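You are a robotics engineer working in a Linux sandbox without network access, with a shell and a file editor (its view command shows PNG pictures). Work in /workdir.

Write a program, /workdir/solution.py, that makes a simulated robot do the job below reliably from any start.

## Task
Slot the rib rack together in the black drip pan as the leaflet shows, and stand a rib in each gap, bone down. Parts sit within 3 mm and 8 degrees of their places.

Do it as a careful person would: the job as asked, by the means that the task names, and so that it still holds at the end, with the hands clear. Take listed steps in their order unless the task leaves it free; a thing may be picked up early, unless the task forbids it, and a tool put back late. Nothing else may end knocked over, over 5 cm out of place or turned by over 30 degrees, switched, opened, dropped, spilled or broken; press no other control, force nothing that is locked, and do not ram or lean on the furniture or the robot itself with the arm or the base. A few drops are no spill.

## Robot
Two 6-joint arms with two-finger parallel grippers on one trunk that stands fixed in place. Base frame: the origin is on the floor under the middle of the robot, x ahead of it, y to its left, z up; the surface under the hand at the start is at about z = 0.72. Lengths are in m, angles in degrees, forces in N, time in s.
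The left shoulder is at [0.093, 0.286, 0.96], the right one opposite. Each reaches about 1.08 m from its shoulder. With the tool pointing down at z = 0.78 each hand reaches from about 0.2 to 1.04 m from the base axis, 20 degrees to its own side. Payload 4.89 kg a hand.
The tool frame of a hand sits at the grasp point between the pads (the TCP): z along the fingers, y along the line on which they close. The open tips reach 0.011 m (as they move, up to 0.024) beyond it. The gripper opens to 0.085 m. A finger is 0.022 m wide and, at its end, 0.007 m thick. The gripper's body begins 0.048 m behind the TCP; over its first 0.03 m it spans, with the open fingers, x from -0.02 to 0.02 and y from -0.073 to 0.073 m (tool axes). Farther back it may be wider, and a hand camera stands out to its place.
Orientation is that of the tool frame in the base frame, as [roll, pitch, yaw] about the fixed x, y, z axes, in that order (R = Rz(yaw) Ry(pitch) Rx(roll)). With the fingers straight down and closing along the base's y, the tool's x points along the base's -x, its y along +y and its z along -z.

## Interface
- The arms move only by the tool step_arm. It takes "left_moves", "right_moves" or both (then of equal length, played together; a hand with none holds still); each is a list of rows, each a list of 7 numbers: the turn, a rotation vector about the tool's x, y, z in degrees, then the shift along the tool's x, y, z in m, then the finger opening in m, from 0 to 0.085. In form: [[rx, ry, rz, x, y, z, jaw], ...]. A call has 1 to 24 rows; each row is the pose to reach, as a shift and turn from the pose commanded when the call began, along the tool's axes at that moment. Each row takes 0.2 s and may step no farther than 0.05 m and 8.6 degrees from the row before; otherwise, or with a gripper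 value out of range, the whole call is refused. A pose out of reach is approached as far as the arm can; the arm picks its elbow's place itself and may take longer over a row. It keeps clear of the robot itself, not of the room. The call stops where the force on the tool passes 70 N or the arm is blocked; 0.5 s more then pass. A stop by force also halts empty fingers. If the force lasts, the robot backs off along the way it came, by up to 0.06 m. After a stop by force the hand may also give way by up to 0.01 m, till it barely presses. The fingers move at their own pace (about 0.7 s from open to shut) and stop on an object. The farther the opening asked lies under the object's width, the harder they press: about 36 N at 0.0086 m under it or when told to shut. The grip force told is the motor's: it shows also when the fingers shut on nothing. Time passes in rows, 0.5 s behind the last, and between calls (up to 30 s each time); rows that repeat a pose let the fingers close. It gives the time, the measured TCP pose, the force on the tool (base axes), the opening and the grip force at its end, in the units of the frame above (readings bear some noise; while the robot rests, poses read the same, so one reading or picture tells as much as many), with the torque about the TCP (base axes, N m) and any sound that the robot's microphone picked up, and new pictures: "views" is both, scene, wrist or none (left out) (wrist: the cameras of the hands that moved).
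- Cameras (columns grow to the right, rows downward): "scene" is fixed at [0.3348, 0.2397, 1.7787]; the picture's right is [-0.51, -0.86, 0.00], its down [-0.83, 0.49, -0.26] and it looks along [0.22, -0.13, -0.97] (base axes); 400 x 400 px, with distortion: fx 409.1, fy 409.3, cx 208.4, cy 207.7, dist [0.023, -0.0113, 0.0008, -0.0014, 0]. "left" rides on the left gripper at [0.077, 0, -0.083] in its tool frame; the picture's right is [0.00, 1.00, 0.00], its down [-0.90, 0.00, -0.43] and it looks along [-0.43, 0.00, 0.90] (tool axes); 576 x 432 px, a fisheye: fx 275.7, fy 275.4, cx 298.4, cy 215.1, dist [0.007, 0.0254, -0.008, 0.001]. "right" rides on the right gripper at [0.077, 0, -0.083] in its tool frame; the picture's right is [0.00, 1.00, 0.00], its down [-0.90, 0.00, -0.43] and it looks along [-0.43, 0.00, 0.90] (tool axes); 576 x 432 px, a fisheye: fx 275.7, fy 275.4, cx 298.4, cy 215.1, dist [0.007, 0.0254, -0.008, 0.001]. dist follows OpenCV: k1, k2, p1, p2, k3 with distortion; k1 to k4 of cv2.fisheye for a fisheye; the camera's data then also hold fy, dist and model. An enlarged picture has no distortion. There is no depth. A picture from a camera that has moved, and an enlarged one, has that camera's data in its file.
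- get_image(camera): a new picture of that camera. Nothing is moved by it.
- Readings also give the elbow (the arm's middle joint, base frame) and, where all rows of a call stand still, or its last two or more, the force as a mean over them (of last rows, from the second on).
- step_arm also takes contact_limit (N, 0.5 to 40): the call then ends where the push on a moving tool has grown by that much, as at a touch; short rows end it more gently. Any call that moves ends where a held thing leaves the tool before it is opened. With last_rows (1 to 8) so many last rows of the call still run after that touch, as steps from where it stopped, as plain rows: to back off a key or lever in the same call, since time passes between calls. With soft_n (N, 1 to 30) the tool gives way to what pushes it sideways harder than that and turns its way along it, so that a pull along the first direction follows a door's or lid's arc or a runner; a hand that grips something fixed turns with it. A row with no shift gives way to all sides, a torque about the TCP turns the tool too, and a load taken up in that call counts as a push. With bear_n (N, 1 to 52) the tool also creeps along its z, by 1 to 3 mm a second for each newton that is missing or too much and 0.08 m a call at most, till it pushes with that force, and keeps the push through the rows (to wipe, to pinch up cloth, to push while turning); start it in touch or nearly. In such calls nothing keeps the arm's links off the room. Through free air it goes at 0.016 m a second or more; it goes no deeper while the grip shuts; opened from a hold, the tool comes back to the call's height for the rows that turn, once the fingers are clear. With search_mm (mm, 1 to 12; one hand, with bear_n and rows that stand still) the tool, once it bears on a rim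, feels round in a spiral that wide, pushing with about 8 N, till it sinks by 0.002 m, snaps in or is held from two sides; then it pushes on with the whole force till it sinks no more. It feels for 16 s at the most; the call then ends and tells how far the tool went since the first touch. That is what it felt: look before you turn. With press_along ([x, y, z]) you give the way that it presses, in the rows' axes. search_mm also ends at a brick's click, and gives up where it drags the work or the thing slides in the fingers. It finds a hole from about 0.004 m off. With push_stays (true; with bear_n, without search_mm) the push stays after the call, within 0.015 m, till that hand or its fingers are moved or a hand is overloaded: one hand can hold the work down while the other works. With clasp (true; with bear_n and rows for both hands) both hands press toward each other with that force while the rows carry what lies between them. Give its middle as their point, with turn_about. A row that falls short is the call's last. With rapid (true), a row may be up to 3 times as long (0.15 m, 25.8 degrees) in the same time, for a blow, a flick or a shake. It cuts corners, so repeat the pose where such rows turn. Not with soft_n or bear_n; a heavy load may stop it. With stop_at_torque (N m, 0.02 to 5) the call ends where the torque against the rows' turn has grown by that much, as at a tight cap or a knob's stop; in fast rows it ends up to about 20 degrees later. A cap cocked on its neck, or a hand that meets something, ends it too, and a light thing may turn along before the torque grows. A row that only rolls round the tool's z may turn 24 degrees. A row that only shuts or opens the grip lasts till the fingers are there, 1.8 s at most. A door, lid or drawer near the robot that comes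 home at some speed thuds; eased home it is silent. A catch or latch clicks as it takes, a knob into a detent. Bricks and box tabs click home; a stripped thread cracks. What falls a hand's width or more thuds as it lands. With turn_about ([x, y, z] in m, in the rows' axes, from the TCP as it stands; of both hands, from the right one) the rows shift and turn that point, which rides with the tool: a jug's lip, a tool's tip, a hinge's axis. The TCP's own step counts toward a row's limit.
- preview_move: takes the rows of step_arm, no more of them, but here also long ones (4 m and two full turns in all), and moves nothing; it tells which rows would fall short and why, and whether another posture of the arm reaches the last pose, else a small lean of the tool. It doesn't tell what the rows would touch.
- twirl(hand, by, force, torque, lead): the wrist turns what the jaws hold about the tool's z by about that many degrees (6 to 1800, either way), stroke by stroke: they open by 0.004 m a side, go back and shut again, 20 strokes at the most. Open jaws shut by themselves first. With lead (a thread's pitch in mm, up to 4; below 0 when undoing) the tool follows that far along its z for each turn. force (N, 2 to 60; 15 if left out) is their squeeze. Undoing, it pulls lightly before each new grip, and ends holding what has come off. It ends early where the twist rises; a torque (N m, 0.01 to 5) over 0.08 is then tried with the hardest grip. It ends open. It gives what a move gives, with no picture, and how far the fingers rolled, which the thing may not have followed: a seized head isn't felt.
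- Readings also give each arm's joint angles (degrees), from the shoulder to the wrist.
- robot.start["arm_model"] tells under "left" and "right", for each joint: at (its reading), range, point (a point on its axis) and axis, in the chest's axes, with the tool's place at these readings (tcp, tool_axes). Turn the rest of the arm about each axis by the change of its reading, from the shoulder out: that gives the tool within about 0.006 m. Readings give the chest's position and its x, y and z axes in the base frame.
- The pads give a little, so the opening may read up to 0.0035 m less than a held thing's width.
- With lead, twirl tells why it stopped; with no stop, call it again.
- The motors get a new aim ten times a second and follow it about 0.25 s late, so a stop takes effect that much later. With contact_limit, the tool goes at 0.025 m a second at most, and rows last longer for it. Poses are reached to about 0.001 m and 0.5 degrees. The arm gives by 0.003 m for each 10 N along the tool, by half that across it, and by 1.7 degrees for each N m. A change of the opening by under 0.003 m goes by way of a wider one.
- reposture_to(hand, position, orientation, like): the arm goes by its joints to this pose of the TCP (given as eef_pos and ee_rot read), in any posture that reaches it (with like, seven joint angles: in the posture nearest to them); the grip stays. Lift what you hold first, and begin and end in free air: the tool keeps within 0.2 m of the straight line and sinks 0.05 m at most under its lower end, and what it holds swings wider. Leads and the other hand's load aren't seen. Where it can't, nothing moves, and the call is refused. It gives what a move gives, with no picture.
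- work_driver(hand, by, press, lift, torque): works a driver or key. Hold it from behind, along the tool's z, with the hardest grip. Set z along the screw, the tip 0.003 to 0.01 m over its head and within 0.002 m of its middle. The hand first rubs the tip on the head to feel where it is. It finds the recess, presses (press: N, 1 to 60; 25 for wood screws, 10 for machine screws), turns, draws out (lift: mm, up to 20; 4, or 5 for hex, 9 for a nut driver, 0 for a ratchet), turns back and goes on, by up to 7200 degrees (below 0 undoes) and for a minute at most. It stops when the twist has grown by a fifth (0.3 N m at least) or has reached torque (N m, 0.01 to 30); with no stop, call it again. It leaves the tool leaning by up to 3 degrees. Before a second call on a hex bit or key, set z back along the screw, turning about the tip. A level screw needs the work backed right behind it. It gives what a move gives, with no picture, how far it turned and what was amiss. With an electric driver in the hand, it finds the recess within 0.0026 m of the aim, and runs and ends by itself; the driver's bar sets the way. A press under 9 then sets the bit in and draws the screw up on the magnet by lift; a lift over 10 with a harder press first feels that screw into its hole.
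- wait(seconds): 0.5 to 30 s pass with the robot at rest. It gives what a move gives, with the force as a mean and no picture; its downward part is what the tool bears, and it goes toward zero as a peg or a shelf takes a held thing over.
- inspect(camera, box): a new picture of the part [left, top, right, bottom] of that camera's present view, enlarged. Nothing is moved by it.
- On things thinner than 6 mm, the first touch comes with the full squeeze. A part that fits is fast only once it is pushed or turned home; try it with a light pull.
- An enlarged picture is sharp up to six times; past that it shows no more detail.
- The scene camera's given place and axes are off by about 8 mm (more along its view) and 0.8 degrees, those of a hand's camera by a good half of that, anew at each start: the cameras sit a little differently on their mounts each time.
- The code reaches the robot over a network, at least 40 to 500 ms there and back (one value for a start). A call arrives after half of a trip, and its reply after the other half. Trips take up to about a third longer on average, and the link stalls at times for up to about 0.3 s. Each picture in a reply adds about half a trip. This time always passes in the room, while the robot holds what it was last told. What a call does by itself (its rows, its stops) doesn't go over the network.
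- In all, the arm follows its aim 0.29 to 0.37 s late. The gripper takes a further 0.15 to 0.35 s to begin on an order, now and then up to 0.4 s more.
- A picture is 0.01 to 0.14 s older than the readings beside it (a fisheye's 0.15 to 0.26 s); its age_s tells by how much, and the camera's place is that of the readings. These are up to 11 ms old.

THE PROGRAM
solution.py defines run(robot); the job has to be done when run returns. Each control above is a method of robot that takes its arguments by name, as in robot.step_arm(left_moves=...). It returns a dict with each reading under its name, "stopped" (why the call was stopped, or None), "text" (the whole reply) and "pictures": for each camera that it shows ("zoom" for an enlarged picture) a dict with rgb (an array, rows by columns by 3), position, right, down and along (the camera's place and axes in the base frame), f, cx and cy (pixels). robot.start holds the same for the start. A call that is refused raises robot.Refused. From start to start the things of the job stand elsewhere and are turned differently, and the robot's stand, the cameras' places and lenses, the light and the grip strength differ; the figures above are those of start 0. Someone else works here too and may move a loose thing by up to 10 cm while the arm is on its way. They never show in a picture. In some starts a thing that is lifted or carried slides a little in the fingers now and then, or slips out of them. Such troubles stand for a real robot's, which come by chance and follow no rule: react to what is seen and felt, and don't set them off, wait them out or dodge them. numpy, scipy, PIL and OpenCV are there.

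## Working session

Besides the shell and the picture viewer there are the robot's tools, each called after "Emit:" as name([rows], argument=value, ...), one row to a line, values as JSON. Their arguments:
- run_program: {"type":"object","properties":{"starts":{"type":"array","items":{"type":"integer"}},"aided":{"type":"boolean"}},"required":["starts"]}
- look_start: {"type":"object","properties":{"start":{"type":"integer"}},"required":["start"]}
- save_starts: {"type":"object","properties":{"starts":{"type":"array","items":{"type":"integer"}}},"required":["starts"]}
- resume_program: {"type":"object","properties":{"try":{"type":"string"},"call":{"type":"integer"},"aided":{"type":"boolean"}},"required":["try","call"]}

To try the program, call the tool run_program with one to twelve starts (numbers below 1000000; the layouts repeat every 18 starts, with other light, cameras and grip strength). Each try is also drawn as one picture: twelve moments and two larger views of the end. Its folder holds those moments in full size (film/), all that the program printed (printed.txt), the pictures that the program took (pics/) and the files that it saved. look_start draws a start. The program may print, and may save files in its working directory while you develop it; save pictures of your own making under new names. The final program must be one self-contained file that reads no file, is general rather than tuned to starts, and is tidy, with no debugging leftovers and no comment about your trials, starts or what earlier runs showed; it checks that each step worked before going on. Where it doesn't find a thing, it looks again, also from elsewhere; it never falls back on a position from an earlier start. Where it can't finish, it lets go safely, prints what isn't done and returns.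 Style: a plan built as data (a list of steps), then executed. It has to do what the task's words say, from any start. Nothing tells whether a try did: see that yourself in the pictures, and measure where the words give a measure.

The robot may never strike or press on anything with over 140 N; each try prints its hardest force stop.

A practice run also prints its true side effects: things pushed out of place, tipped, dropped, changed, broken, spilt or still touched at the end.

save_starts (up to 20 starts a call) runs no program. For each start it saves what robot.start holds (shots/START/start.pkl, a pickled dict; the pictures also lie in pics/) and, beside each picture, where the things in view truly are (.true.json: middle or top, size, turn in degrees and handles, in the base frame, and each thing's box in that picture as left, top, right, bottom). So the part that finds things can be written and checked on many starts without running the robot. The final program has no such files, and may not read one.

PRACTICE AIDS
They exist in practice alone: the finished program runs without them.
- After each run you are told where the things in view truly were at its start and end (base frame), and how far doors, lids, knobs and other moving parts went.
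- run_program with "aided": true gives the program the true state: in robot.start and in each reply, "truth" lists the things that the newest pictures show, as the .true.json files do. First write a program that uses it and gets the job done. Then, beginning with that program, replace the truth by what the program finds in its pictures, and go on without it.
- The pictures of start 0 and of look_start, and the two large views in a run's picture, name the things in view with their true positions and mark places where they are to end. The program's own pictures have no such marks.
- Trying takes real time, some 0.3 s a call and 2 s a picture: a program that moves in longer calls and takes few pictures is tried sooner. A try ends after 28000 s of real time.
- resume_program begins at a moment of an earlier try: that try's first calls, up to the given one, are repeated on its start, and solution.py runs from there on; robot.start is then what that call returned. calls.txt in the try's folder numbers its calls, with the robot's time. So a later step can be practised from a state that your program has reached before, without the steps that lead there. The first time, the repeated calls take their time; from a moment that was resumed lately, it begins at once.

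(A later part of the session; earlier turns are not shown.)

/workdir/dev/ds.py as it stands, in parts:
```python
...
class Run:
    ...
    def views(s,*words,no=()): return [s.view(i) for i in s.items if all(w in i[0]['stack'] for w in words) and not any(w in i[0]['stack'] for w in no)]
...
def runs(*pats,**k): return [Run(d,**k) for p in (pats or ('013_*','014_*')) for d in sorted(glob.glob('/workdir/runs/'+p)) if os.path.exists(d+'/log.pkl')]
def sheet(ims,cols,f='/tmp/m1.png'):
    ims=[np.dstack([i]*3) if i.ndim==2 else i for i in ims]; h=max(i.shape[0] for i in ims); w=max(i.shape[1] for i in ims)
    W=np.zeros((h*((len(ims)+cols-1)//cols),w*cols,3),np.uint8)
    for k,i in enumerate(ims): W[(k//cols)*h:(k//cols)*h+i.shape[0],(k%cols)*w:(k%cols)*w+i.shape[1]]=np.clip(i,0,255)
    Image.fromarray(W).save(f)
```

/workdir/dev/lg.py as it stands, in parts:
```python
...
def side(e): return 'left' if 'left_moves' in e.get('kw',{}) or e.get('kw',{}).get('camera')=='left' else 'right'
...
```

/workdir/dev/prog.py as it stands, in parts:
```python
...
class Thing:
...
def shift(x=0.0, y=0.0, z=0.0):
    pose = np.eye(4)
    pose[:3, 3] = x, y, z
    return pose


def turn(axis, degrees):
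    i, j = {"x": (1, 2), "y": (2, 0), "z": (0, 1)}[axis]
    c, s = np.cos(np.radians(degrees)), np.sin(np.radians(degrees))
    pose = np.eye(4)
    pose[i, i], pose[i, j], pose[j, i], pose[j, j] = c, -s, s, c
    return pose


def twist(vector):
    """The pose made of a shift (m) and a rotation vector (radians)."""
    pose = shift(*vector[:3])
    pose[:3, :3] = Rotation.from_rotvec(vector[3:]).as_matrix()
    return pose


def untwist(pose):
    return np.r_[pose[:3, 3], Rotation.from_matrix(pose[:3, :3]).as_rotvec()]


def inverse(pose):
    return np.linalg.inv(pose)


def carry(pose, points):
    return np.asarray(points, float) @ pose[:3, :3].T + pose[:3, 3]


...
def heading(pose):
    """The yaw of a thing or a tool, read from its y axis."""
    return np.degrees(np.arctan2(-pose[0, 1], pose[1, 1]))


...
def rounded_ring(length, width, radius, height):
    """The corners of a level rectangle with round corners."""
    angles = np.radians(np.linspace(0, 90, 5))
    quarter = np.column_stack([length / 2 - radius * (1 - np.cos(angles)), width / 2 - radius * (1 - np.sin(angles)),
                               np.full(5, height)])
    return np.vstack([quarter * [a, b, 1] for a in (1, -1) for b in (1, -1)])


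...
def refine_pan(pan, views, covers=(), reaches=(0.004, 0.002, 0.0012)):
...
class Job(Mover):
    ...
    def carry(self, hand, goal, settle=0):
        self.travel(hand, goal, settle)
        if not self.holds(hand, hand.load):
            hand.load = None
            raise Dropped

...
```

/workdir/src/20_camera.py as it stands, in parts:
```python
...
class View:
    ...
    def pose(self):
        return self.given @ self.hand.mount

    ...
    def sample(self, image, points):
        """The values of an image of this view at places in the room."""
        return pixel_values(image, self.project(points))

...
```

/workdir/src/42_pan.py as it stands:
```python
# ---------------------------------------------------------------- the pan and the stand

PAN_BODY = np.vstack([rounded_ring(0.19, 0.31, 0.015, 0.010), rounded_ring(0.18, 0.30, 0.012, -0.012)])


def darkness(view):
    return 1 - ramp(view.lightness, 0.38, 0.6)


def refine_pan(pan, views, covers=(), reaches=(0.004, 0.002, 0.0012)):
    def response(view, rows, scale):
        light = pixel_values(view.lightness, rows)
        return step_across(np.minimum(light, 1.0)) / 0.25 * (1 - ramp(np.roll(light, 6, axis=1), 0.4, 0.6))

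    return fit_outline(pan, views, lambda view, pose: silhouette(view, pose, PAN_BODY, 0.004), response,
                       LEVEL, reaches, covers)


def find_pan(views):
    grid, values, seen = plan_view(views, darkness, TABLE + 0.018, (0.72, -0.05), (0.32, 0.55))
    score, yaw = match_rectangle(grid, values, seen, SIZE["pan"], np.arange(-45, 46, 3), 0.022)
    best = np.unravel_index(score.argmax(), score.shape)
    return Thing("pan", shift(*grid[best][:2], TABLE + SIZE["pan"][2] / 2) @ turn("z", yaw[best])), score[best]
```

```bash
cd /workdir; cat dev/ds.py dev/spy.py dev/stub.py dev/build.py dev/lg.py dev/t.py dev/t2.py dev/fake.py; ls runs/014_start48 | head -20; ls runs/014_start48/pics | head
```

```text
import sys,os,json,glob,pickle,importlib,time
sys.path.insert(0,'/workdir/dev')
import subprocess
parts=[open(f).read().rstrip('\n') for f in sorted(glob.glob('/workdir/src/[0-9]*.py'))]
open('/workdir/dev/prog.py','w').write('\n\n\n'.join(parts)+'\n')
from prog import *
import prog
from PIL import Image
np.set_printoptions(suppress=True,precision=2,linewidth=200)
K={'long slotted rail':'rail','divider plate':'divider','rubbed beef rib':'rib','black drip pan':'pan','grooved plate stand':'stand'}
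class H:
    def __init__(s,side): s.side=side; s.mount=np.eye(4); s.load=None
def things(T):
    out=[]
    for t in T:
        if t['name'] not in K: continue
        k=K[t['name']]; x=Thing(k,shift(*t['centre'])@turn('z',(t['yaw']+(90 if k in('pan','stand') else 0)+90)%180-90)); x.tilt=t['tilt']; out.append(x)
    return out
class Run:
    def __init__(s,name,cal=True):
        s.dir=glob.glob(f'/workdir/runs/{name}')[0] if not name.startswith('/') else name; s.name=os.path.basename(s.dir)
        s.log=pickle.load(open(s.dir+'/log.pkl','rb')); s.hands={k:H(k) for k in('left','right')}; s.items=[]; last=None
        for e in s.log:
            if 'note' in e: continue
            if 'left_eef_pos' in e: last=e
            for p in e['pics']:
                side=p if p!='zoom' else e['kw']['camera']
                if side in s.hands: s.items.append((e,last,p,side))
        s.files={}
        for p in('left','right','zoom'):
            fs=sorted(glob.glob(f'{s.dir}/pics/*_{p}.png'),key=lambda f:int(os.path.basename(f).split('_')[0])); its=[i for i in s.items if i[2]==p]
            if len(fs)!=len(its): print('count',s.name,p,len(fs),len(its))
            for f,i in zip(fs,its): s.files[i[0]['call'],p]=f[:-4]
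        s.items=[i for i in s.items if (i[0]['call'],i[2]) in s.files]
        f=s.dir+'/mount.pkl'
        if cal and os.path.exists(f):
            for k,m in pickle.load(open(f,'rb')).items(): s.hands[k].mount=m
    def view(s,item):
        e,last,p,side=item; f=s.files[e['call'],p]
        d=json.load(open(f+'.json')); d['rgb']=np.array(Image.open(f+'.png').convert('RGB'))
        T=shift(*last[side+'_eef_pos']); T[:3,:3]=Rotation.from_euler('xyz',last[side+'_ee_rot'],degrees=True).as_matrix()
        v=View(s.hands[side],d,T,last[side+'_width']); v.call=e['call']; v.truth=things(e['truth']); v.stack=e['stack']; v.run=s
        v.get=lambda k:[t for t in v.truth if t.kind==k]
        return v
    def views(s,*words,no=()): return [s.view(i) for i in s.items if all(w in i[0]['stack'] for w in words) and not any(w in i[0]['stack'] for w in no)]
    def start(s): return [s.view(i) for i in s.items if i[0]['call']==0]
    def at(s,c): return [s.view(i) for i in s.items if i[0]['call']==c][0]
def runs(*pats,**k): return [Run(d,**k) for p in (pats or ('013_*','014_*')) for d in sorted(glob.glob('/workdir/runs/'+p)) if os.path.exists(d+'/log.pkl')]
def sheet(ims,cols,f='/tmp/m1.png'):
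    ims=[np.dstack([i]*3) if i.ndim==2 else i for i in ims]; h=max(i.shape[0] for i in ims); w=max(i.shape[1] for i in ims)
    W=np.zeros((h*((len(ims)+cols-1)//cols),w*cols,3),np.uint8)
    for k,i in enumerate(ims): W[(k//cols)*h:(k//cols)*h+i.shape[0],(k%cols)*w:(k%cols)*w+i.shape[1]]=np.clip(i,0,255)
    Image.fromarray(W).save(f)
# ---- dev only: logging proxy
import pickle as _pk, sys as _sys, traceback as _tb
_K={'long slotted rail':'rail','divider plate':'divider','rubbed beef rib':'rib','black drip pan':'pan','grooved plate stand':'stand'}
class _Spy:
    log=[]; truth=[]; clock=0; n=0
    def __init__(s,r): s._r=r; s.start=r.start; s.Refused=r.Refused; s._keep('start',{},r.start)
    def _keep(s,name,kw,o):
        _Spy.clock=o.get('clock',_Spy.clock); _Spy.truth=[t for t in o.get('truth',[]) if t['name'] in _K]
        f=_sys._getframe(2); st=[]
        while f is not None and len(st)<9: st.append(f.f_code.co_name); f=f.f_back
        d={k:v for k,v in o.items() if k not in('pictures','truth','arm_model','text')}
        d.update(call=_Spy.n,name=name,stack=st,truth=[{k:v for k,v in t.items() if k!='box'} for t in _Spy.truth],pics=list(o.get('pictures',{})),kw={k:(v if 'moves' not in k else (len(v),v[-1])) for k,v in kw.items()})
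        d['notes']=[l for l in o.get('text','').split('\n') if any(w in l for w in('leant','sound','left the','short','reach','heard'))]
        _Spy.log.append(d); _Spy.n+=1
    def __getattr__(s,name):
        def call(**kw):
            o=getattr(s._r,name)(**kw); s._keep(name,kw,o); return o
        return call
def _note(*a): _Spy.log.append(dict(note=a,clock=_Spy.clock,call=_Spy.n-1))
def _watch(owner,name,show):
    f=getattr(owner,name) if owner else globals()[name]
    def g(*a,**k):
        try: r=f(*a,**k)
        except Exception as e: _note(name,'raised',repr(e)); raise
        _note(name,*show(r,*a)); return r
    if owner: setattr(owner,name,g)
    else: globals()[name]=g
_run=run
def run(robot):
    try: _run(_Spy(robot))
    except Exception: _note('crash',_tb.format_exc()); print(_tb.format_exc()[-200:])
    finally: _pk.dump(_Spy.log,open('log.pkl','wb'))
_watch(Job,'lower',lambda r,s,h,st:(st.name,r))
_watch(Job,'feel_height',lambda r,s,h,st:(st.name,r))
_watch(Job,'take',lambda r,s,t,*a:(t.kind,r and r.side,t.pose.copy(),r and r.held.copy()))
_watch(Job,'slide_nearer',lambda r,s,t:(t.pose.copy(),))
# ---- dev only: perception from truth
_seen=[]
def _now(kind):
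    return [Thing(kind,shift(*t['centre'])@turn('z',(t['yaw']+(90 if kind in('pan','stand') else 0)+90)%180-90)) for t in _Spy.truth if _K[t['name']]==kind]
def _ever(kind):
    out=[]
    for d in _Spy.log[::-1]:
        for t in d.get('truth',[]):
            if _K[t['name']]==kind and all(np.linalg.norm(o.place-t['centre'])>0.01 for o in out):
                out.append(Thing(kind,shift(*t['centre'])@turn('z',(t['yaw']+(90 if kind in('pan','stand') else 0)+90)%180-90)))
    return out
def find_pan(v): return (_ever('pan') or [Thing('pan',shift(0.76,-0.007,0.732))])[0]
def calibrate(v): pass
def _refine(t,v):
    c=_now(t.kind)
    if not c: return True
    b=min(c,key=lambda o:np.linalg.norm(o.place-t.place))
    if np.linalg.norm(b.place-t.place)>0.11: return True
    t.pose=b.pose if b.pose[:3,0]@t.pose[:3,0]>0 else b.pose@turn('z',180); return True
refine_pan=refine_plate=refine_rib=_refine
def find_ribs(v,p): return _ever('rib')
def find_stand(v,p): return _ever('stand')[0]
def find_plates(v,s): return _ever('rail')+_ever('divider')
import sys,glob
parts=[open(f).read().rstrip('\n') for f in sorted(glob.glob('/workdir/src/[0-9]*.py'))]
src='\n\n\n'.join(parts)+'\n'
open('/workdir/dev/prog.py','w').write(src)
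for extra in sys.argv[1:]: src+='\n\n'+open(f'/workdir/dev/{extra}.py').read()
open('/workdir/solution.py','w').write(src)
compile(src,'solution','exec'); print(len(src.split('\n')),'lines')
import pickle,sys,glob,numpy as np
np.set_printoptions(suppress=True,precision=4,linewidth=200)
def L(d): return pickle.load(open(glob.glob(f'/workdir/runs/{d}*')[0]+'/log.pkl','rb'))
def side(e): return 'left' if 'left_moves' in e.get('kw',{}) or e.get('kw',{}).get('camera')=='left' else 'right'
if __name__=='__main__':
    log=L(sys.argv[1]); a,b=(int(sys.argv[2]),int(sys.argv[3])) if len(sys.argv)>3 else (0,-1)
    kind=sys.argv[4] if len(sys.argv)>4 else None; last={}
    for e in log:
        if 'note' in e:
            n=e['note']
            if n[0]=='crash': n=(n[0],n[1][-120:].replace('\n',' '))
            if b<0 or a<=e['call']<=b: print(e['call'],round(e['clock']),*[(np.round(x[:3,3],4) if getattr(x,'shape',0)==(4,4) else round(float(x),4) if isinstance(x,float) else x) for x in n][:6])
            continue
        if e['notes'] or (e.get('stopped') and 'as much as' not in e['stopped']): print('  !!',e['call'],e.get('clock'),[s for s in e['stack'] if s not in('play','move','g','call')][:3],e['notes'],(e.get('stopped') or '')[:90])
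        if a<=e['call']<=b:
            s=side(e); st=[x for x in e['stack'] if x not in('play','move','g','call','run')][:2]
            if s+'_eef_pos' in e: print(e['call'],e['clock'],s[0],*st,e[s+'_eef_pos'],e[s+'_ee_rot'],'w',e[s+'_width'],'F',e[s+'_force'],'STOP' if e['stopped'] else '',end=' ')
            else: print(e['call'],'pic',s[0],*st,end=' ')
            if kind:
                now={tuple(t['centre'])+(t['yaw'],t['tilt']) for t in e['truth'] if kind in t['name']}
                print(*[x for x in now if x not in last],end=''); last.update(dict.fromkeys(now))
            print()
from ds import *
for r in runs():
    V=r.views('survey'); T=V[0].get('pan')[0]; g={k:h.mount for k,h in r.hands.items()}
    for h in r.hands.values(): h.mount=np.eye(4)
    p,s=find_pan(r.start()); e=untwist(inverse(T.pose)@p.pose)
    for k,h in r.hands.items(): h.mount=g[k]
    p2,s2=find_pan(V); t=time.time()
    q,sh,n=refine_pan(p2,V,reaches=(0.008,0.004,0.002,0.0012)); e2=untwist(inverse(T.pose)@q)
    print(r.name,f'{s:.2f}',e[:2]*1e3,f'{np.degrees(e[5]):.1f} | {s2:.2f}',e2[:2]*1e3,f'{np.degrees(e2[5]):.2f} {sh:.2f} {n} {time.time()-t:.1f}s')
    pickle.dump(q,open(r.dir+'/pan.pkl','wb'))
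# shape of the rim: offset of the found edge against the angle of view
rows=[]
for r in runs():
    q=pickle.load(open(r.dir+'/pan.pkl','rb'))
    for v in r.views('survey')+r.views('check_pan')[:4]:
        for ax,half,oth in((0,0.095,0.12),(1,0.155,0.06)):
            for sg in(1,-1):
                P=np.zeros((20,81,3)); P[...,2]=0.010; P[...,1-ax]=np.linspace(-oth,oth,20)[:,None]; d=np.linspace(-0.008,0.012,81); P[...,ax]=sg*(half+d)
                W=carry(q,P); ok=v.sample(v.open_area,W).min(1)>0.9
                if ok.sum()<12: continue
                pr=np.median(v.sample(v.lightness,W)[ok],0); gr=np.gradient(np.minimum(pr,1)); k=gr.argmax(); w=np.maximum(gr-gr.max()*0.5,0)*(abs(np.arange(81)-k)<8)
                eye=carry(inverse(q),v.eye); rows.append(((sg*eye[ax]-half)/(eye[2]-0.01),(w@d)/w.sum()*1e3,ax))
rows=np.array(rows)
for a in np.arange(-2.2,1.2,0.2):
    m=(rows[:,0]>=a)&(rows[:,0]<a+0.2)
    if m.sum()>2: print(f'{a+0.1:.1f}',*[f'{np.median(rows[m&(rows[:,2]==k),1]):.2f}({(m&(rows[:,2]==k)).sum()})' if (m&(rows[:,2]==k)).any() else '-' for k in(0,1)],end=' | ')
from ds import *
for r in runs():
    V=r.views('survey'); full={k:h.mount for k,h in r.hands.items()}
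    E=r.views(no=('survey',))[2:]; E=[v for v in E if v.tool[2,3]>0.86]
    ex=[]
    for k in r.hands:
        e=[v for v in E if v.hand.side==k]; ex+=e[::max(1,len(e)//6)][:7]
    for h in r.hands.values(): h.mount=np.eye(4)
    calibrate(V+ex); s=r.name
    for k,h in r.hands.items():
        u=untwist(inverse(h.mount)@full[k]); s+=f' {k[0]} {u[:3]*1e3} {np.degrees(u[3:])} '
    print(s); pickle.dump({k:h.mount for k,h in r.hands.items()},open(r.dir+'/mount.pkl','wb'))
# kinematic dry run: no physics, checks rows and crashes
import sys,pickle,numpy as np
sys.path.insert(0,'/workdir'); 
from reach import truth
import solution as S
class Fake:
    class Refused(Exception): pass
    def __init__(s,i):
        s.start=pickle.load(open(f'/workdir/shots/{i}/start.pkl','rb')); s.start['truth']=truth(i); s.o=dict(s.start); s.t=0
    def step_arm(s,**kw):
        side='left' if 'left_moves' in kw else 'right'; rows=kw[side+'_moves']
        T=S.shift(*s.o[side+'_eef_pos']); T[:3,:3]=S.Rotation.from_euler('xyz',s.o[side+'_ee_rot'],degrees=True).as_matrix()
        last=T
        for r in rows:
            P=T@S.twist(np.r_[r[3:6],np.radians(r[:3])]); d,a=S.apart(last,P); assert d<0.05 and a<8.6,(d,a); last=P
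        s.t+=0.2*len(rows)+0.7; j=rows[-1][6]
        s.o=dict(s.o); s.o.update({side+'_eef_pos':list(P[:3,3]),side+'_ee_rot':list(S.Rotation.from_matrix(P[:3,:3]).as_euler('xyz',degrees=True)),side+'_width':0.003 if j==0 else 0.038 if abs(j-.026)<1e-6 else j,'clock':s.t,'stopped':None}); return s.o
    def get_image(s,camera): s.t+=0.3; s.n=getattr(s,'n',0)+1; return s.o
for i in map(int,sys.argv[1:]):
    S._Spy.log.clear(); f=Fake(i); S.run(f); print(i,round(f.t),f.n,len(S._Spy.log))
calls.txt
film
film.png
log.pkl
mount.pkl
pan.pkl
pics
printed.txt
solution.py
000_left.json
000_left.png
000_right.json
000_right.png
000_scene.json
000_scene.png
003_right.json
003_right.png
006_right.json
006_right.png
```

```bash
cd /workdir/dev; cat > t.py <<'E'
from ds import *
r=runs('014_start48')[0]
V=r.views('survey'); print(len(V))
sheet([v.rgb for v in [V[0],V[2],V[6],V[8],V[9],V[12]]],3)
from collections import Counter
print(Counter(tuple(s for s in i[0]['stack'] if s not in('g','call','look','run'))[:3] for i in r.items))
E
python3 t.py
```

```text
13
Counter({('take', 'fit_plate', '<module>'): 16, ('view_from', 'survey', '<module>'): 13, ('check_pan', 'lower', 'fit_plate'): 6, ('fit_plate', '<module>', '_run_code'): 3, ('<module>', '_run_code', '_run_module_as_main'): 2, ('slide_nearer', 'fit_plate', '<module>'): 2})
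```

View /tmp/m1.png

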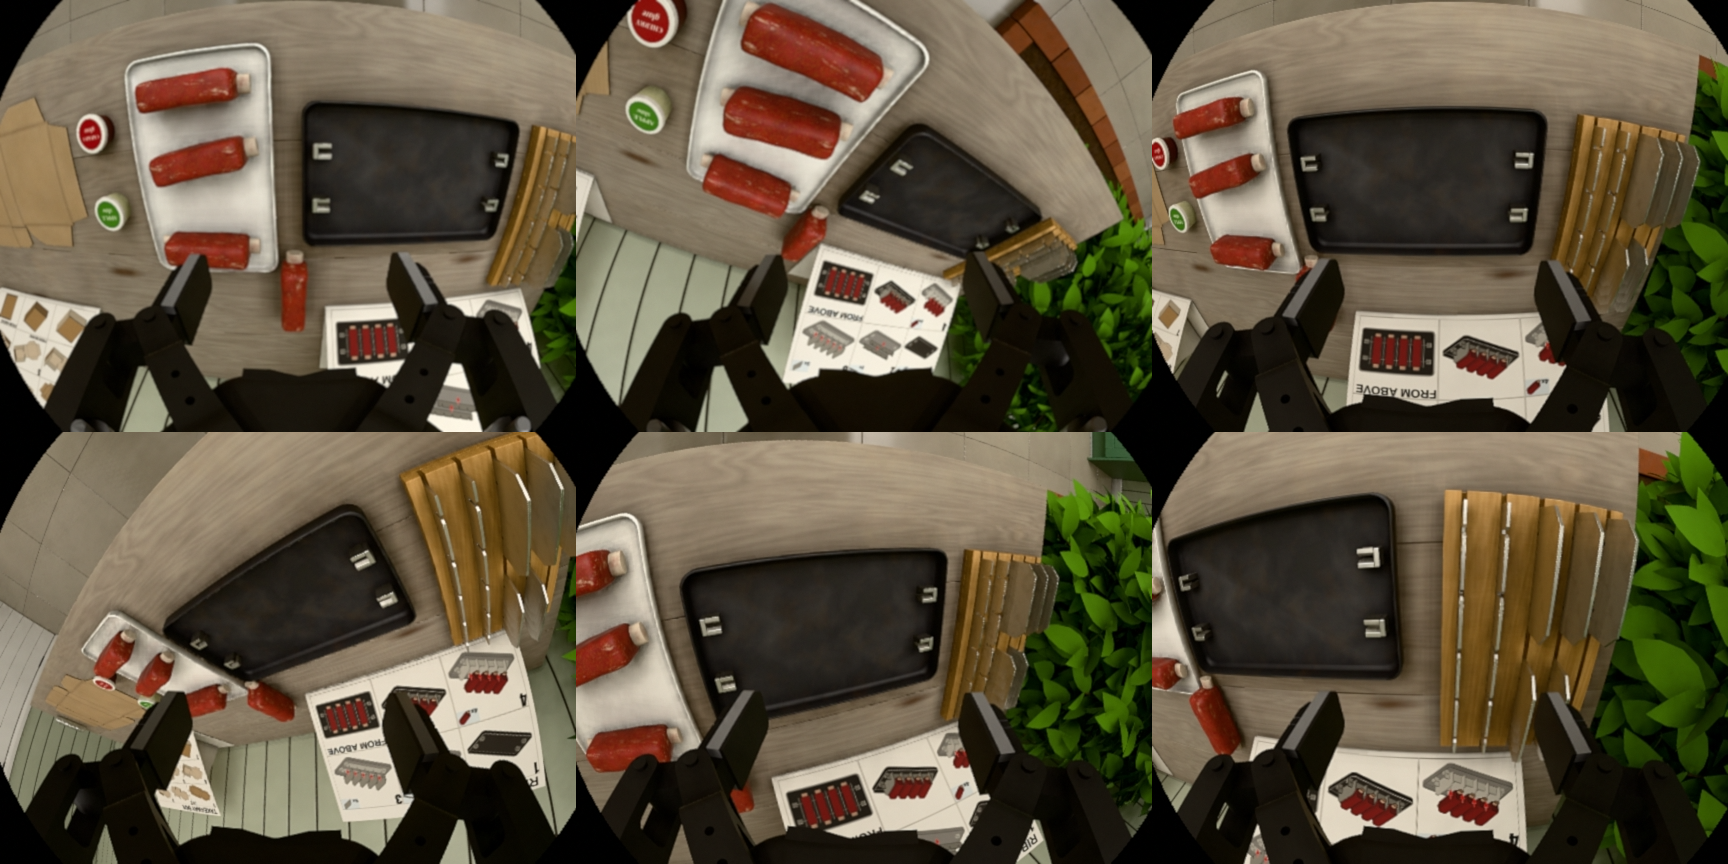

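```bash
cd /workdir/dev; cat > t.py <<'E'
from ds import *
R=runs()
data=[(r,r.views('survey'),r.views('check_pan')) for r in R]
for top,base,rad in (((0.189,0.309,0.010),(0.189,0.309,-0.012),0.015),((0.189,0.309,0.011),(0.187,0.307,-0.012),0.015),((0.189,0.309,0.010),(0.189,0.309,-0.012),0.02),((0.19,0.31,0.009),(0.188,0.308,-0.012),0.02)):
    prog.PAN_BODY=np.vstack([rounded_ring(top[0],top[1],rad,top[2]),rounded_ring(base[0],base[1],rad,base[2])])
    print(top,base,rad); E=[];E1=[]
    for r,V,C in data:
        T=V[0].get('pan')[0]; p=Thing('pan',T.pose@shift(0.003,-0.003)@turn('z',1))
        q,sh,n=refine_pan(p,V,reaches=(0.008,0.004,0.002,0.0012)); e=untwist(inverse(T.pose)@q); E.append([e[0]*1e3,e[1]*1e3,np.degrees(e[5]),sh])
        for v in C:
            if not v.get('pan'): continue
            T=v.get('pan')[0]; p=Thing('pan',T.pose@shift(0.001,-0.001))
            q,sh,n=refine_pan(p,[v],covers=v.get('rib')+v.get('divider')+v.get('rail')); e=untwist(inverse(T.pose)@q); E1.append([e[0]*1e3,e[1]*1e3,np.degrees(e[5]),sh,n])
    E=np.array(E);E1=np.array(E1); print(E.T); print(E1.mean(0),E1.std(0),np.abs(E1).max(0),E1.min(0))
E
python3 t.py
```

```text
(0.189, 0.309, 0.01) (0.189, 0.309, -0.012) 0.015
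[[ 1.29  0.99  1.09 -0.12  0.55  1.82  0.28  0.68]
 [ 0.15 -0.07  0.04 -0.39  0.6   0.59 -0.39 -0.3 ]
 [-0.01 -0.02 -0.02 -0.01 -0.04 -0.02 -0.07 -0.02]
 [ 0.82  0.87  0.88  0.76  0.81  0.82  0.84  0.79]]
[  0.93   0.18   0.04   0.9  134.75] [ 0.71  0.9   0.26  0.11 34.8 ] [  3.09   4.5    0.84   1.   238.  ] [-0.62 -1.68 -0.69  0.51 58.  ]
(0.189, 0.309, 0.011) (0.187, 0.307, -0.012) 0.015
[[ 0.96  0.66  0.67 -0.48 -0.14  1.33 -0.39  0.63]
 [ 0.14  0.22  0.23 -0.01  0.95  0.78  0.06 -0.05]
 [ 0.01  0.   -0.01 -0.06 -0.05 -0.05 -0.05  0.01]
 [ 0.8   0.83  0.84  0.66  0.78  0.74  0.72  0.73]]
[  0.71   0.41   0.04   0.88 128.61] [ 0.63  1.31  0.28  0.11 27.52] [  2.19   9.35   0.75   1.   209.  ] [-1.51 -1.3  -0.69  0.55 57.  ]
(0.189, 0.309, 0.01) (0.189, 0.309, -0.012) 0.02
[[ 1.32  1.    1.09 -0.13  0.57  1.8   0.27  0.73]
 [ 0.19 -0.04  0.03 -0.42  0.57  0.61 -0.39 -0.28]
 [-0.02 -0.02 -0.02 -0.04 -0.07 -0.04 -0.07 -0.02]
 [ 0.77  0.86  0.85  0.79  0.8   0.84  0.84  0.76]]
[  0.93  -0.13   0.05   0.88 130.52] [ 0.73  1.    0.28  0.11 33.36] [  3.17   4.87   0.79   1.   235.  ] [-0.62 -4.87 -0.63  0.51 59.  ]
(0.19, 0.31, 0.009) (0.188, 0.308, -0.012) 0.02
[[ 1.65  1.22  1.21  0.13  0.65  1.89  0.32  1.14]
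 [ 0.11  0.05 -0.04 -0.41  0.58  0.75 -0.32 -0.15]
 [-0.03 -0.01  0.   -0.03 -0.01 -0.07 -0.07 -0.  ]
 [ 0.76  0.87  0.86  0.81  0.84  0.87  0.86  0.76]]
[  1.22  -0.13   0.05   0.85 124.43] [ 0.87  0.91  0.27  0.13 31.58] [  4.88   3.32   0.8    1.   212.  ] [-0.86 -3.32 -0.54  0.46 47.  ]
```

```bash
cd /workdir/dev; cat > t.py <<'E'
from ds import *
r=runs('014_start43')[0]
C=r.views('check_pan'); print(len(C))
ims=[]
for v in [C[0],C[1],C[3],C[5],C[13],C[19]]:
    ims.append(v.rgb)
sheet(ims,3)
E
python3 t.py
```

```text
22
```

View /tmp/m1.png

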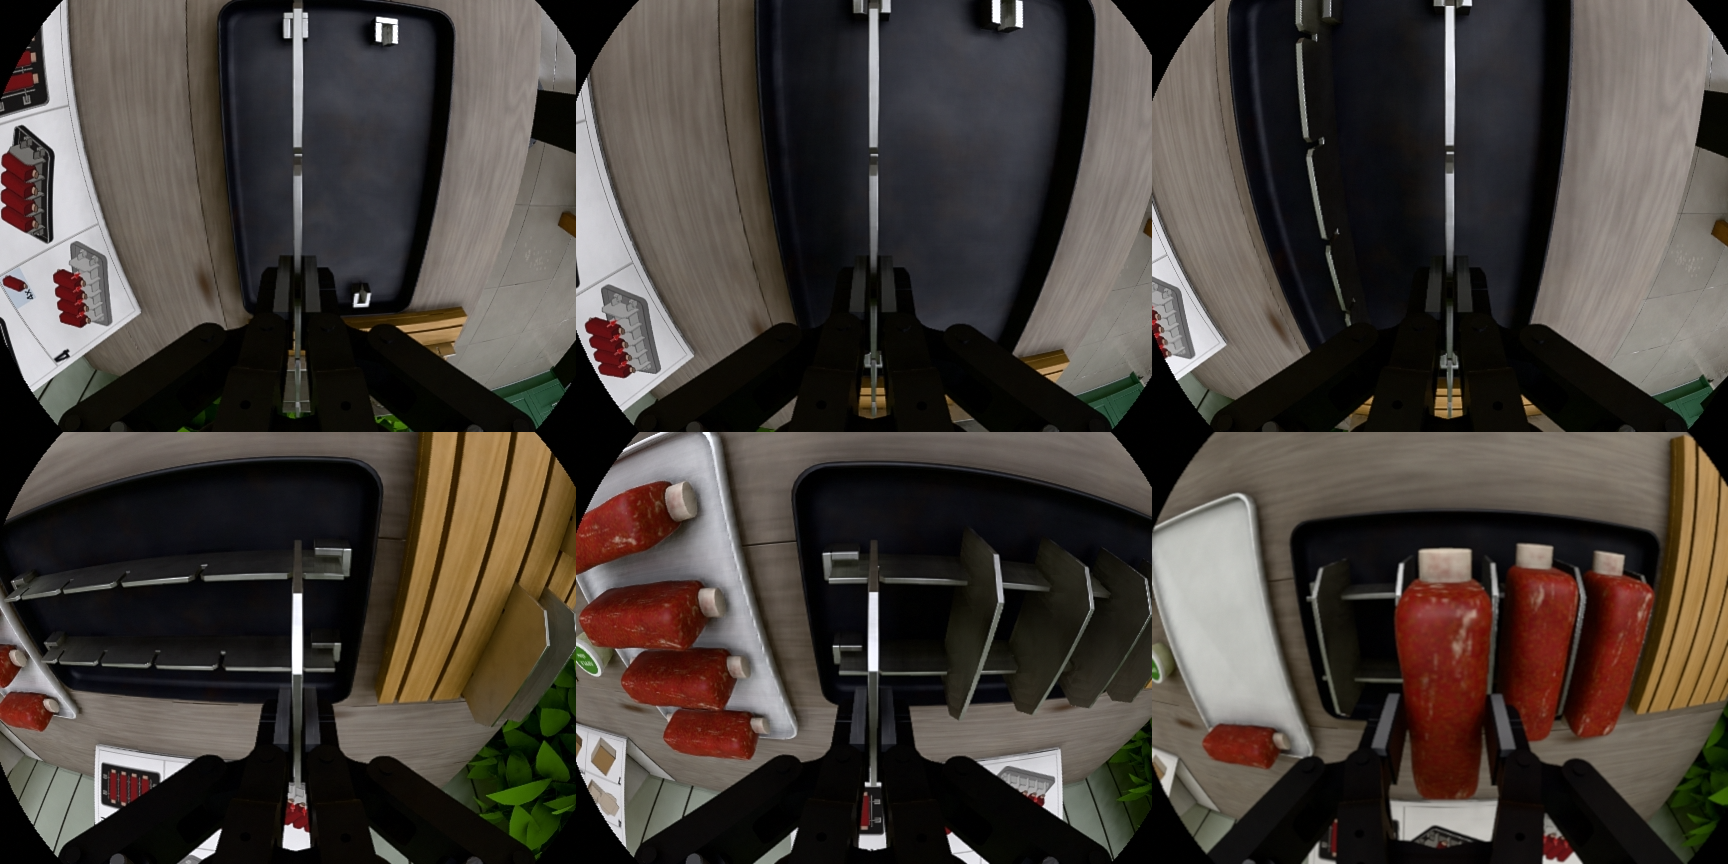

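```bash
cd /workdir/dev; cat > t.py <<'E'
from ds import *
for r in runs():
    out=[]
    for v in r.views('check_pan','fit_plate')[::2]:
        P=v.get('rail')+v.get('divider')
        if not P: continue
        p=min(P,key=lambda t:np.linalg.norm(t.place-v.tool[:3,3])); l=inverse(v.tool)@p.pose
        out.append(f'{p.kind[0]}{v.hand.side[0]} {l[1,3]*1e3:.1f} {np.degrees(l[1,0]):.1f}')
    print(r.name,' | '.join(out))
r=runs('014_start43')[0]
prog.PAN_BODY=np.vstack([rounded_ring(0.189,0.309,0.018,0.0105),rounded_ring(0.188,0.308,0.018,-0.012)])
for r in runs('014_start43','014_start50'):
  for v in r.views('check_pan')[::2]:
    if not v.get('pan'): continue
    T=v.get('pan')[0]; p=Thing('pan',T.pose@shift(0.001,-0.001))
    q,sh,n=refine_pan(p,[v],covers=v.get('rib')+v.get('divider')+v.get('rail')); e=untwist(inverse(T.pose)@q); print(v.hand.side[0],round(heading(v.tool)),e[:2]*1e3,round(np.degrees(e[5]),2),round(sh,2),end=' | ')
  print()
E
python3 t.py
```

```text
013_start38 rl -0.2 -0.1 | rl -0.2 -0.1 | dr 0.5 -0.2 | dr -0.2 0.3 | dr 0.3 0.0 | dl -0.3 0.0 | dl 0.6 -0.2
014_start36 rl 0.3 -0.3 | rl -0.5 -0.3 | dl 0.2 -0.2 | dr -0.2 -0.1 | dl 0.8 -0.2 | dl -0.5 -0.1 | dl 0.2 0.2
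014_start41 rl -0.5 -0.2 | rr -0.4 0.1 | dr -0.0 -0.1 | dr 0.1 0.1 | dr 0.1 -0.2 | dr 0.3 0.1 | dr -0.3 0.2
014_start43 rl -0.2 -0.3 | rl 0.0 0.1 | dl 0.0 -0.0 | dl 0.2 -0.1 | dl -0.1 -0.1 | dl 0.4 -0.1 | dl -0.1 -0.1
014_start45 rr 0.7 0.1 | rr 0.5 -0.1 | dr -0.3 -0.0 | dr 0.1 -0.1 | dr -0.1 -0.0 | dr -0.3 -0.3 | dr 0.3 -0.2
014_start48 rl -0.0 0.0 | rl -0.2 -0.1 | dr 0.3 0.0
014_start50 rl -0.4 -0.1 | rl 0.1 -0.1 | dr -0.5 0.1 | dr 0.3 0.1 | dl 0.6 -0.1 | dl 0.2 -0.0
014_start53 rl -0.1 0.1 | rl -0.1 -0.3 | dr -0.0 0.1 | dr -0.4 0.3 | dl 0.0 0.3 | dl 0.7 0.1 | dl 0.2 -0.2
l 90 [-0.27 -0.86] 0.05 0.99 | l 90 [-0.32 -0.42] 0.36 0.98 | l 0 [0.65 0.23] -0.39 0.78 | l 0 [-0.26  0.23] -0.04 1.0 | l 0 [ 1.58 -0.36] 0.03 0.71 | l 0 [-0.73  0.3 ] 0.07 1.0 | l 0 [ 0.34 -1.06] 0.5 0.73 | l 0 [ 0.32 -0.33] -0.29 0.94 | r 0 [ 0.38 -0.78] -0.2 0.97 | r 0 [0.4  0.42] 0.16 0.95 | r 0 [0.4  0.16] 0.28 0.94 | 
l 90 [0.31 1.74] 0.15 0.89 | l 90 [ 0.29 -0.83] 0.11 0.98 | r 0 [0.46 0.01] -0.58 0.79 | r 0 [0.42 0.29] -0.27 1.0 | l 0 [-0.23 -0.2 ] 0.18 0.89 | l 0 [ 0.67 -0.22] 0.52 0.8 | 
```

```bash
cd /workdir/dev; cat > t.py <<'E'
from ds import *
for r in runs('014_start43','014_start50'):
  for side in('left','right'):
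    V=[v for v in r.views() if v.hand.side==side]
    M=np.array([untwist(inverse(inverse(V[0].tool)@V[0].given)@inverse(v.tool)@v.given) for v in V])
    print(r.name,side,M[:,:3].std(0)*1e3,np.degrees(M[:,3:].std(0)))
    # reading against the integrated command
    last=None;E=[]
    for e in r.log:
        if 'note' in e or side+'_eef_pos' not in e: continue
        T=shift(*e[side+'_eef_pos']); T[:3,:3]=Rotation.from_euler('xyz',e[side+'_ee_rot'],degrees=True).as_matrix()
        mv=e['kw'].get(side+'_moves')
        if mv and last is not None and not e['stopped']:
            row=np.array(mv[1]); P=last@twist(np.r_[row[3:6],np.radians(row[:3])]); 
            if np.linalg.norm(row[3:6])<0.06: E.append(untwist(inverse(P)@T))
        last=None if e.get('stopped') else T
    E=np.array(E); print('  step noise/sqrt2',np.median(np.abs(E[:,:3]),0)*1.48e3/1.41,np.degrees(np.median(np.abs(E[:,3:]),0))*1.48/1.41)
E
python3 t.py; grep -n "left_eef_pos" -m3 ../runs/014_start43/calls.txt | head; sed -n 1,12p ../runs/014_start43/calls.txt | cut -c1-200; cat ../runs/014_start43/pics/003_right.json
```

```text
014_start43 left [0.33 0.24 0.28] [0.04 0.04 0.03]
  step noise/sqrt2 [0.36 0.24 0.47] [0.01 0.   0.01]
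014_start43 right [0.38 0.22 0.15] [0.05 0.04 0.03]
  step noise/sqrt2 [0.48 0.48 0.64] [0.01 0.01 0.  ]
014_start50 left [0.32 0.42 0.28] [0.05 0.04 0.03]
  step noise/sqrt2 [0.28 0.32 0.42] [0.   0.01 0.01]
014_start50 right [0.26 0.23 0.17] [0.03 0.04 0.03]
  step noise/sqrt2 [0.54 0.27 0.46] [0.01 0.01 0.  ]
1 2.1 s step_arm
2 4.5 s step_arm
3 4.7 s get_image
4 8.5 s step_arm
5 8.7 s get_image
6 11.8 s step_arm
7 11.9 s get_image
8 14.8 s step_arm
9 15.0 s get_image
10 18.6 s step_arm
11 18.8 s get_image
12 22.3 s step_arm
{"position": [0.6576, -0.0691, 1.0509], "right": [-0.001, 1.0, 0.0], "down": [0.9029, 0.0009, 0.4298], "along": [0.4298, 0.0005, -0.9029], "f": 275.7, "cx": 298.4, "cy": 215.1, "fy": 275.4, "dist": [0.007, 0.0254, -0.008, 0.001], "model": "fisheye", "age_s": 0.212}
```

```bash
cd /workdir/dev; cat > t.py <<'E'
from ds import *
rows=[]
for r in runs():
    for v in r.views('survey')+r.views('check_pan')+r.views('take')[::2]:
        if not v.get('pan'): continue
        q=v.get('pan')[0].pose
        for ax,half,oth in((0,0.095,0.12),(1,0.155,0.06)):
            for sg in(1,-1):
              for c in np.linspace(-oth,oth,4)*0.75:
                P=np.zeros((8,121,3)); P[...,2]=0.010; P[...,1-ax]=c+np.linspace(-0.015,0.015,8)[:,None]; d=np.linspace(-0.008,0.022,121); P[...,ax]=sg*(half+d)
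                W=carry(q,P); ok=v.sample(v.open_area,W).min(1)>0.9
                dist=np.linalg.norm(W[4,32]-v.eye)
                if ok.sum()<8 or dist>0.35: continue
                pr=np.median(v.sample(v.lightness,W)[ok],0); gr=np.gradient(np.minimum(pr,1)); k=gr.argmax(); w=np.maximum(gr-gr.max()*0.5,0)*(abs(np.arange(121)-k)<12)
                if w.sum()<=0: continue
                eye=carry(inverse(q),v.eye); rows.append(((sg*eye[ax]-half)/(eye[2]-0.01),(w@d)/w.sum()*1e3,ax*2+(sg>0),dist))
rows=np.array(rows)
for a in np.arange(-1.6,1.0,0.1):
    m=(rows[:,0]>=a)&(rows[:,0]<a+0.1)
    if m.sum()>2: print(f'{a+0.05:5.2f}',*[f'{np.median(rows[m&(rows[:,2]==k),1]):6.2f}({(m&(rows[:,2]==k)).sum():3d})' if (m&(rows[:,2]==k)).any() else '     -     ' for k in range(4)])
print({(t['yaw']) for e in runs('014_start43')[0].log if 'truth' in e for t in e['truth'] if 'pan' in t['name']})
E
python3 t.py
```

```text
-1.55      -        0.40(  7)  12.58(  7)  14.45(  1)
-1.45      -        1.08(  6)   0.12(  4)  20.43(  1)
-1.35      -        1.21( 34)   0.22(  2)  -2.63( 17)
-1.25      -        1.77( 42)  -0.46( 17)   3.25(  4)
-1.15      -        1.13( 31)   1.02( 40)   0.06( 25)
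-1.05      -        1.17( 20)   0.57( 34)  13.91( 30)
-0.95  -0.43( 15)  -0.16( 35)  -0.01( 27)   4.90( 32)
-0.85  -0.46(  9)   0.57( 82)  -1.27( 36)   0.36( 40)
-0.75      -        0.50( 59)   0.05( 32)   0.07( 52)
-0.65  -1.39(  4)   1.13( 20)  -0.40( 47)  -0.05( 32)
-0.55  -0.68( 33)   0.72( 32)   0.05( 44)   0.03( 48)
-0.45  -0.55(  7)   0.17( 46)  -0.01( 41)   0.43(  4)
-0.35  -0.98( 12)  -0.24(  5)  -0.29( 57)  -0.21( 49)
-0.25  -1.04( 29)  -2.36( 30)  -0.23( 90)   0.00( 67)
-0.15  -1.38(114)      -       -0.90(  8)  -0.29( 56)
-0.05  -1.23(219)  -0.13(  1)      -        0.04( 37)
 0.05  -0.58(116)      -       -0.22( 30)   1.00( 52)
 0.15   1.87( 81)      -       -3.85(  4)   2.03( 45)
 0.25   3.07( 16)  -2.44(  2)   3.61( 48)   3.36( 40)
 0.35   4.78( 30)      -       -3.84(  3)   5.07( 13)
 0.45   6.78( 22)      -        7.02( 29)  -1.59( 19)
 0.55   8.36( 52)  -2.94(  1)   8.85( 11)   8.45( 12)
 0.65  10.90( 25)      -        9.37( 14)  11.50( 13)
 0.75  11.65( 12)      -           -       11.51(  7)
 0.85  14.31( 12)      -           -       14.08(  2)
 0.95  15.15(  3)      -           -       14.66( 12)
{-90.0}
```

```bash
cd /workdir/dev; cat > t.py <<'E'
from ds import *
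R=runs()
data=[(r,r.views('survey'),r.views('check_pan')) for r in R]
for top,base,rad in (((0.1893,0.3093,0.0105),(0.1893,0.3093,-0.0063),0.017),((0.189,0.309,0.011),(0.189,0.309,-0.0063),0.017)):
    prog.PAN_BODY=np.vstack([rounded_ring(top[0],top[1],rad,top[2]),rounded_ring(base[0],base[1],rad,base[2])])
    print(top,base,rad); E=[];E1=[]
    for r,V,C in data:
        T=V[0].get('pan')[0]; p=Thing('pan',T.pose@shift(0.003,-0.003)@turn('z',1))
        q,sh,n=refine_pan(p,V,reaches=(0.008,0.004,0.002,0.0012)); e=untwist(inverse(T.pose)@q); E.append([e[0]*1e3,e[1]*1e3,np.degrees(e[5]),sh])
        for v in C[::2]:
            if not v.get('pan'): continue
            T=v.get('pan')[0]; p=Thing('pan',T.pose@shift(0.001,-0.001))
            q,sh,n=refine_pan(p,[v],covers=v.get('rib')+v.get('divider')+v.get('rail')+v.get('stand')); e=untwist(inverse(T.pose)@q); E1.append([e[0]*1e3,e[1]*1e3,np.degrees(e[5]),sh,n])
    E=np.array(E);E1=np.array(E1); print(E.T); print(E1.mean(0),E1.std(0),np.abs(E1).max(0),E1.min(0))
r=runs('014_start43')[0]
ims=[]
for v in r.views('check_pan')[4:13:4]+r.views('survey')[6:9]:
    T=v.get('pan')[0]
    grid=np.stack([*np.meshgrid(np.arange(-0.11,0.11,0.0005),np.arange(-0.17,0.17,0.0005),indexing='ij'),np.full((440,680),0.0105)],-1)
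    im=np.clip(v.sample(v.rgb,carry(T.pose,grid))*1.6,0,255).astype(np.uint8).copy()
    cv2.rectangle(im,(int((0.17-0.1546)/0.0005),int((0.11-0.0946)/0.0005)),(int((0.17+0.1546)/0.0005),int((0.11+0.0946)/0.0005)),(0,255,0),1)
    ims.append(im)
sheet(ims,2)
E
python3 t.py
```

```text
(0.1893, 0.3093, 0.0105) (0.1893, 0.3093, -0.0063) 0.017
[[ 0.78  0.55  0.62 -0.72 -0.21  1.33 -0.31  0.16]
 [ 0.    0.03  0.05 -0.18  0.68  0.66 -0.16 -0.19]
 [ 0.02 -0.07 -0.03 -0.03  0.02 -0.03 -0.09 -0.  ]
 [ 0.92  0.96  0.95  0.82  0.92  0.84  0.86  0.86]]
[  0.77   0.08   0.02   0.94 151.29] [ 0.62  0.56  0.23  0.08 35.34] [  2.47   1.31   0.63   1.   237.  ] [-0.89 -1.27 -0.59  0.65 83.  ]
(0.189, 0.309, 0.011) (0.189, 0.309, -0.0063) 0.017
[[ 0.59  0.4   0.47 -0.9  -0.4   1.16 -0.49 -0.03]
 [-0.01  0.06 -0.01 -0.14  0.76  0.68 -0.12 -0.23]
 [ 0.02 -0.06 -0.03 -0.02  0.04 -0.03 -0.08  0.01]
 [ 0.89  0.92  0.9   0.76  0.89  0.79  0.81  0.82]]
[  0.65   0.11   0.03   0.92 148.52] [ 0.65  0.6   0.24  0.1  34.07] [  2.33   1.68   0.64   1.   235.  ] [-1.51 -1.13 -0.57  0.56 85.  ]
```

View /tmp/m1.png

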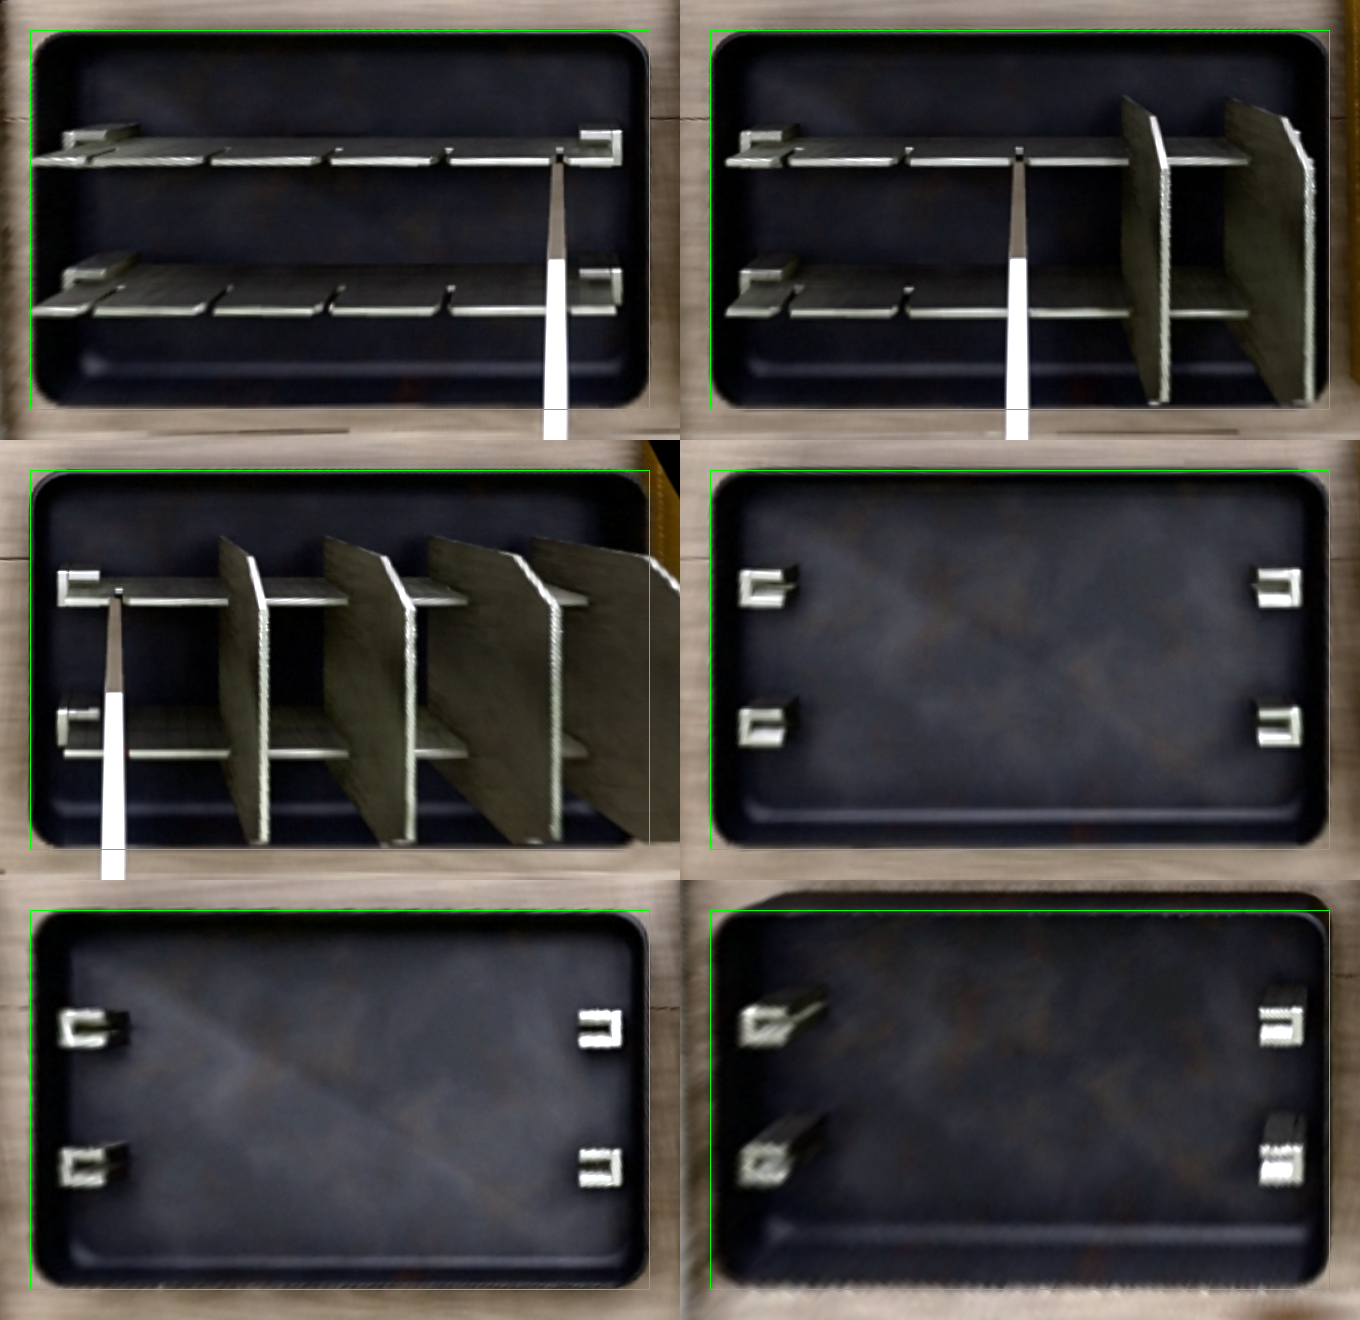

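```bash
cd /workdir/dev; sed -i 's/^PAN_BODY = .*/PAN_BODY = np.vstack([rounded_ring(0.1893, 0.3093, 0.017, height) for height in (0.0105, -0.0063)])/' ../src/42_pan.py; cat > t.py <<'E'
from ds import *
ims=[]
for name,ks in (('014_start43',(0,1,2)),('014_start36',(8,9,10)),('014_start53',(16,17,18))):
    r=runs(name)[0]
    V=r.views('take','fit_plate')
    ims+=[V[k].rgb for k in ks]
sheet(ims,3)
E
python3 t.py
```

```text
(no output)
```

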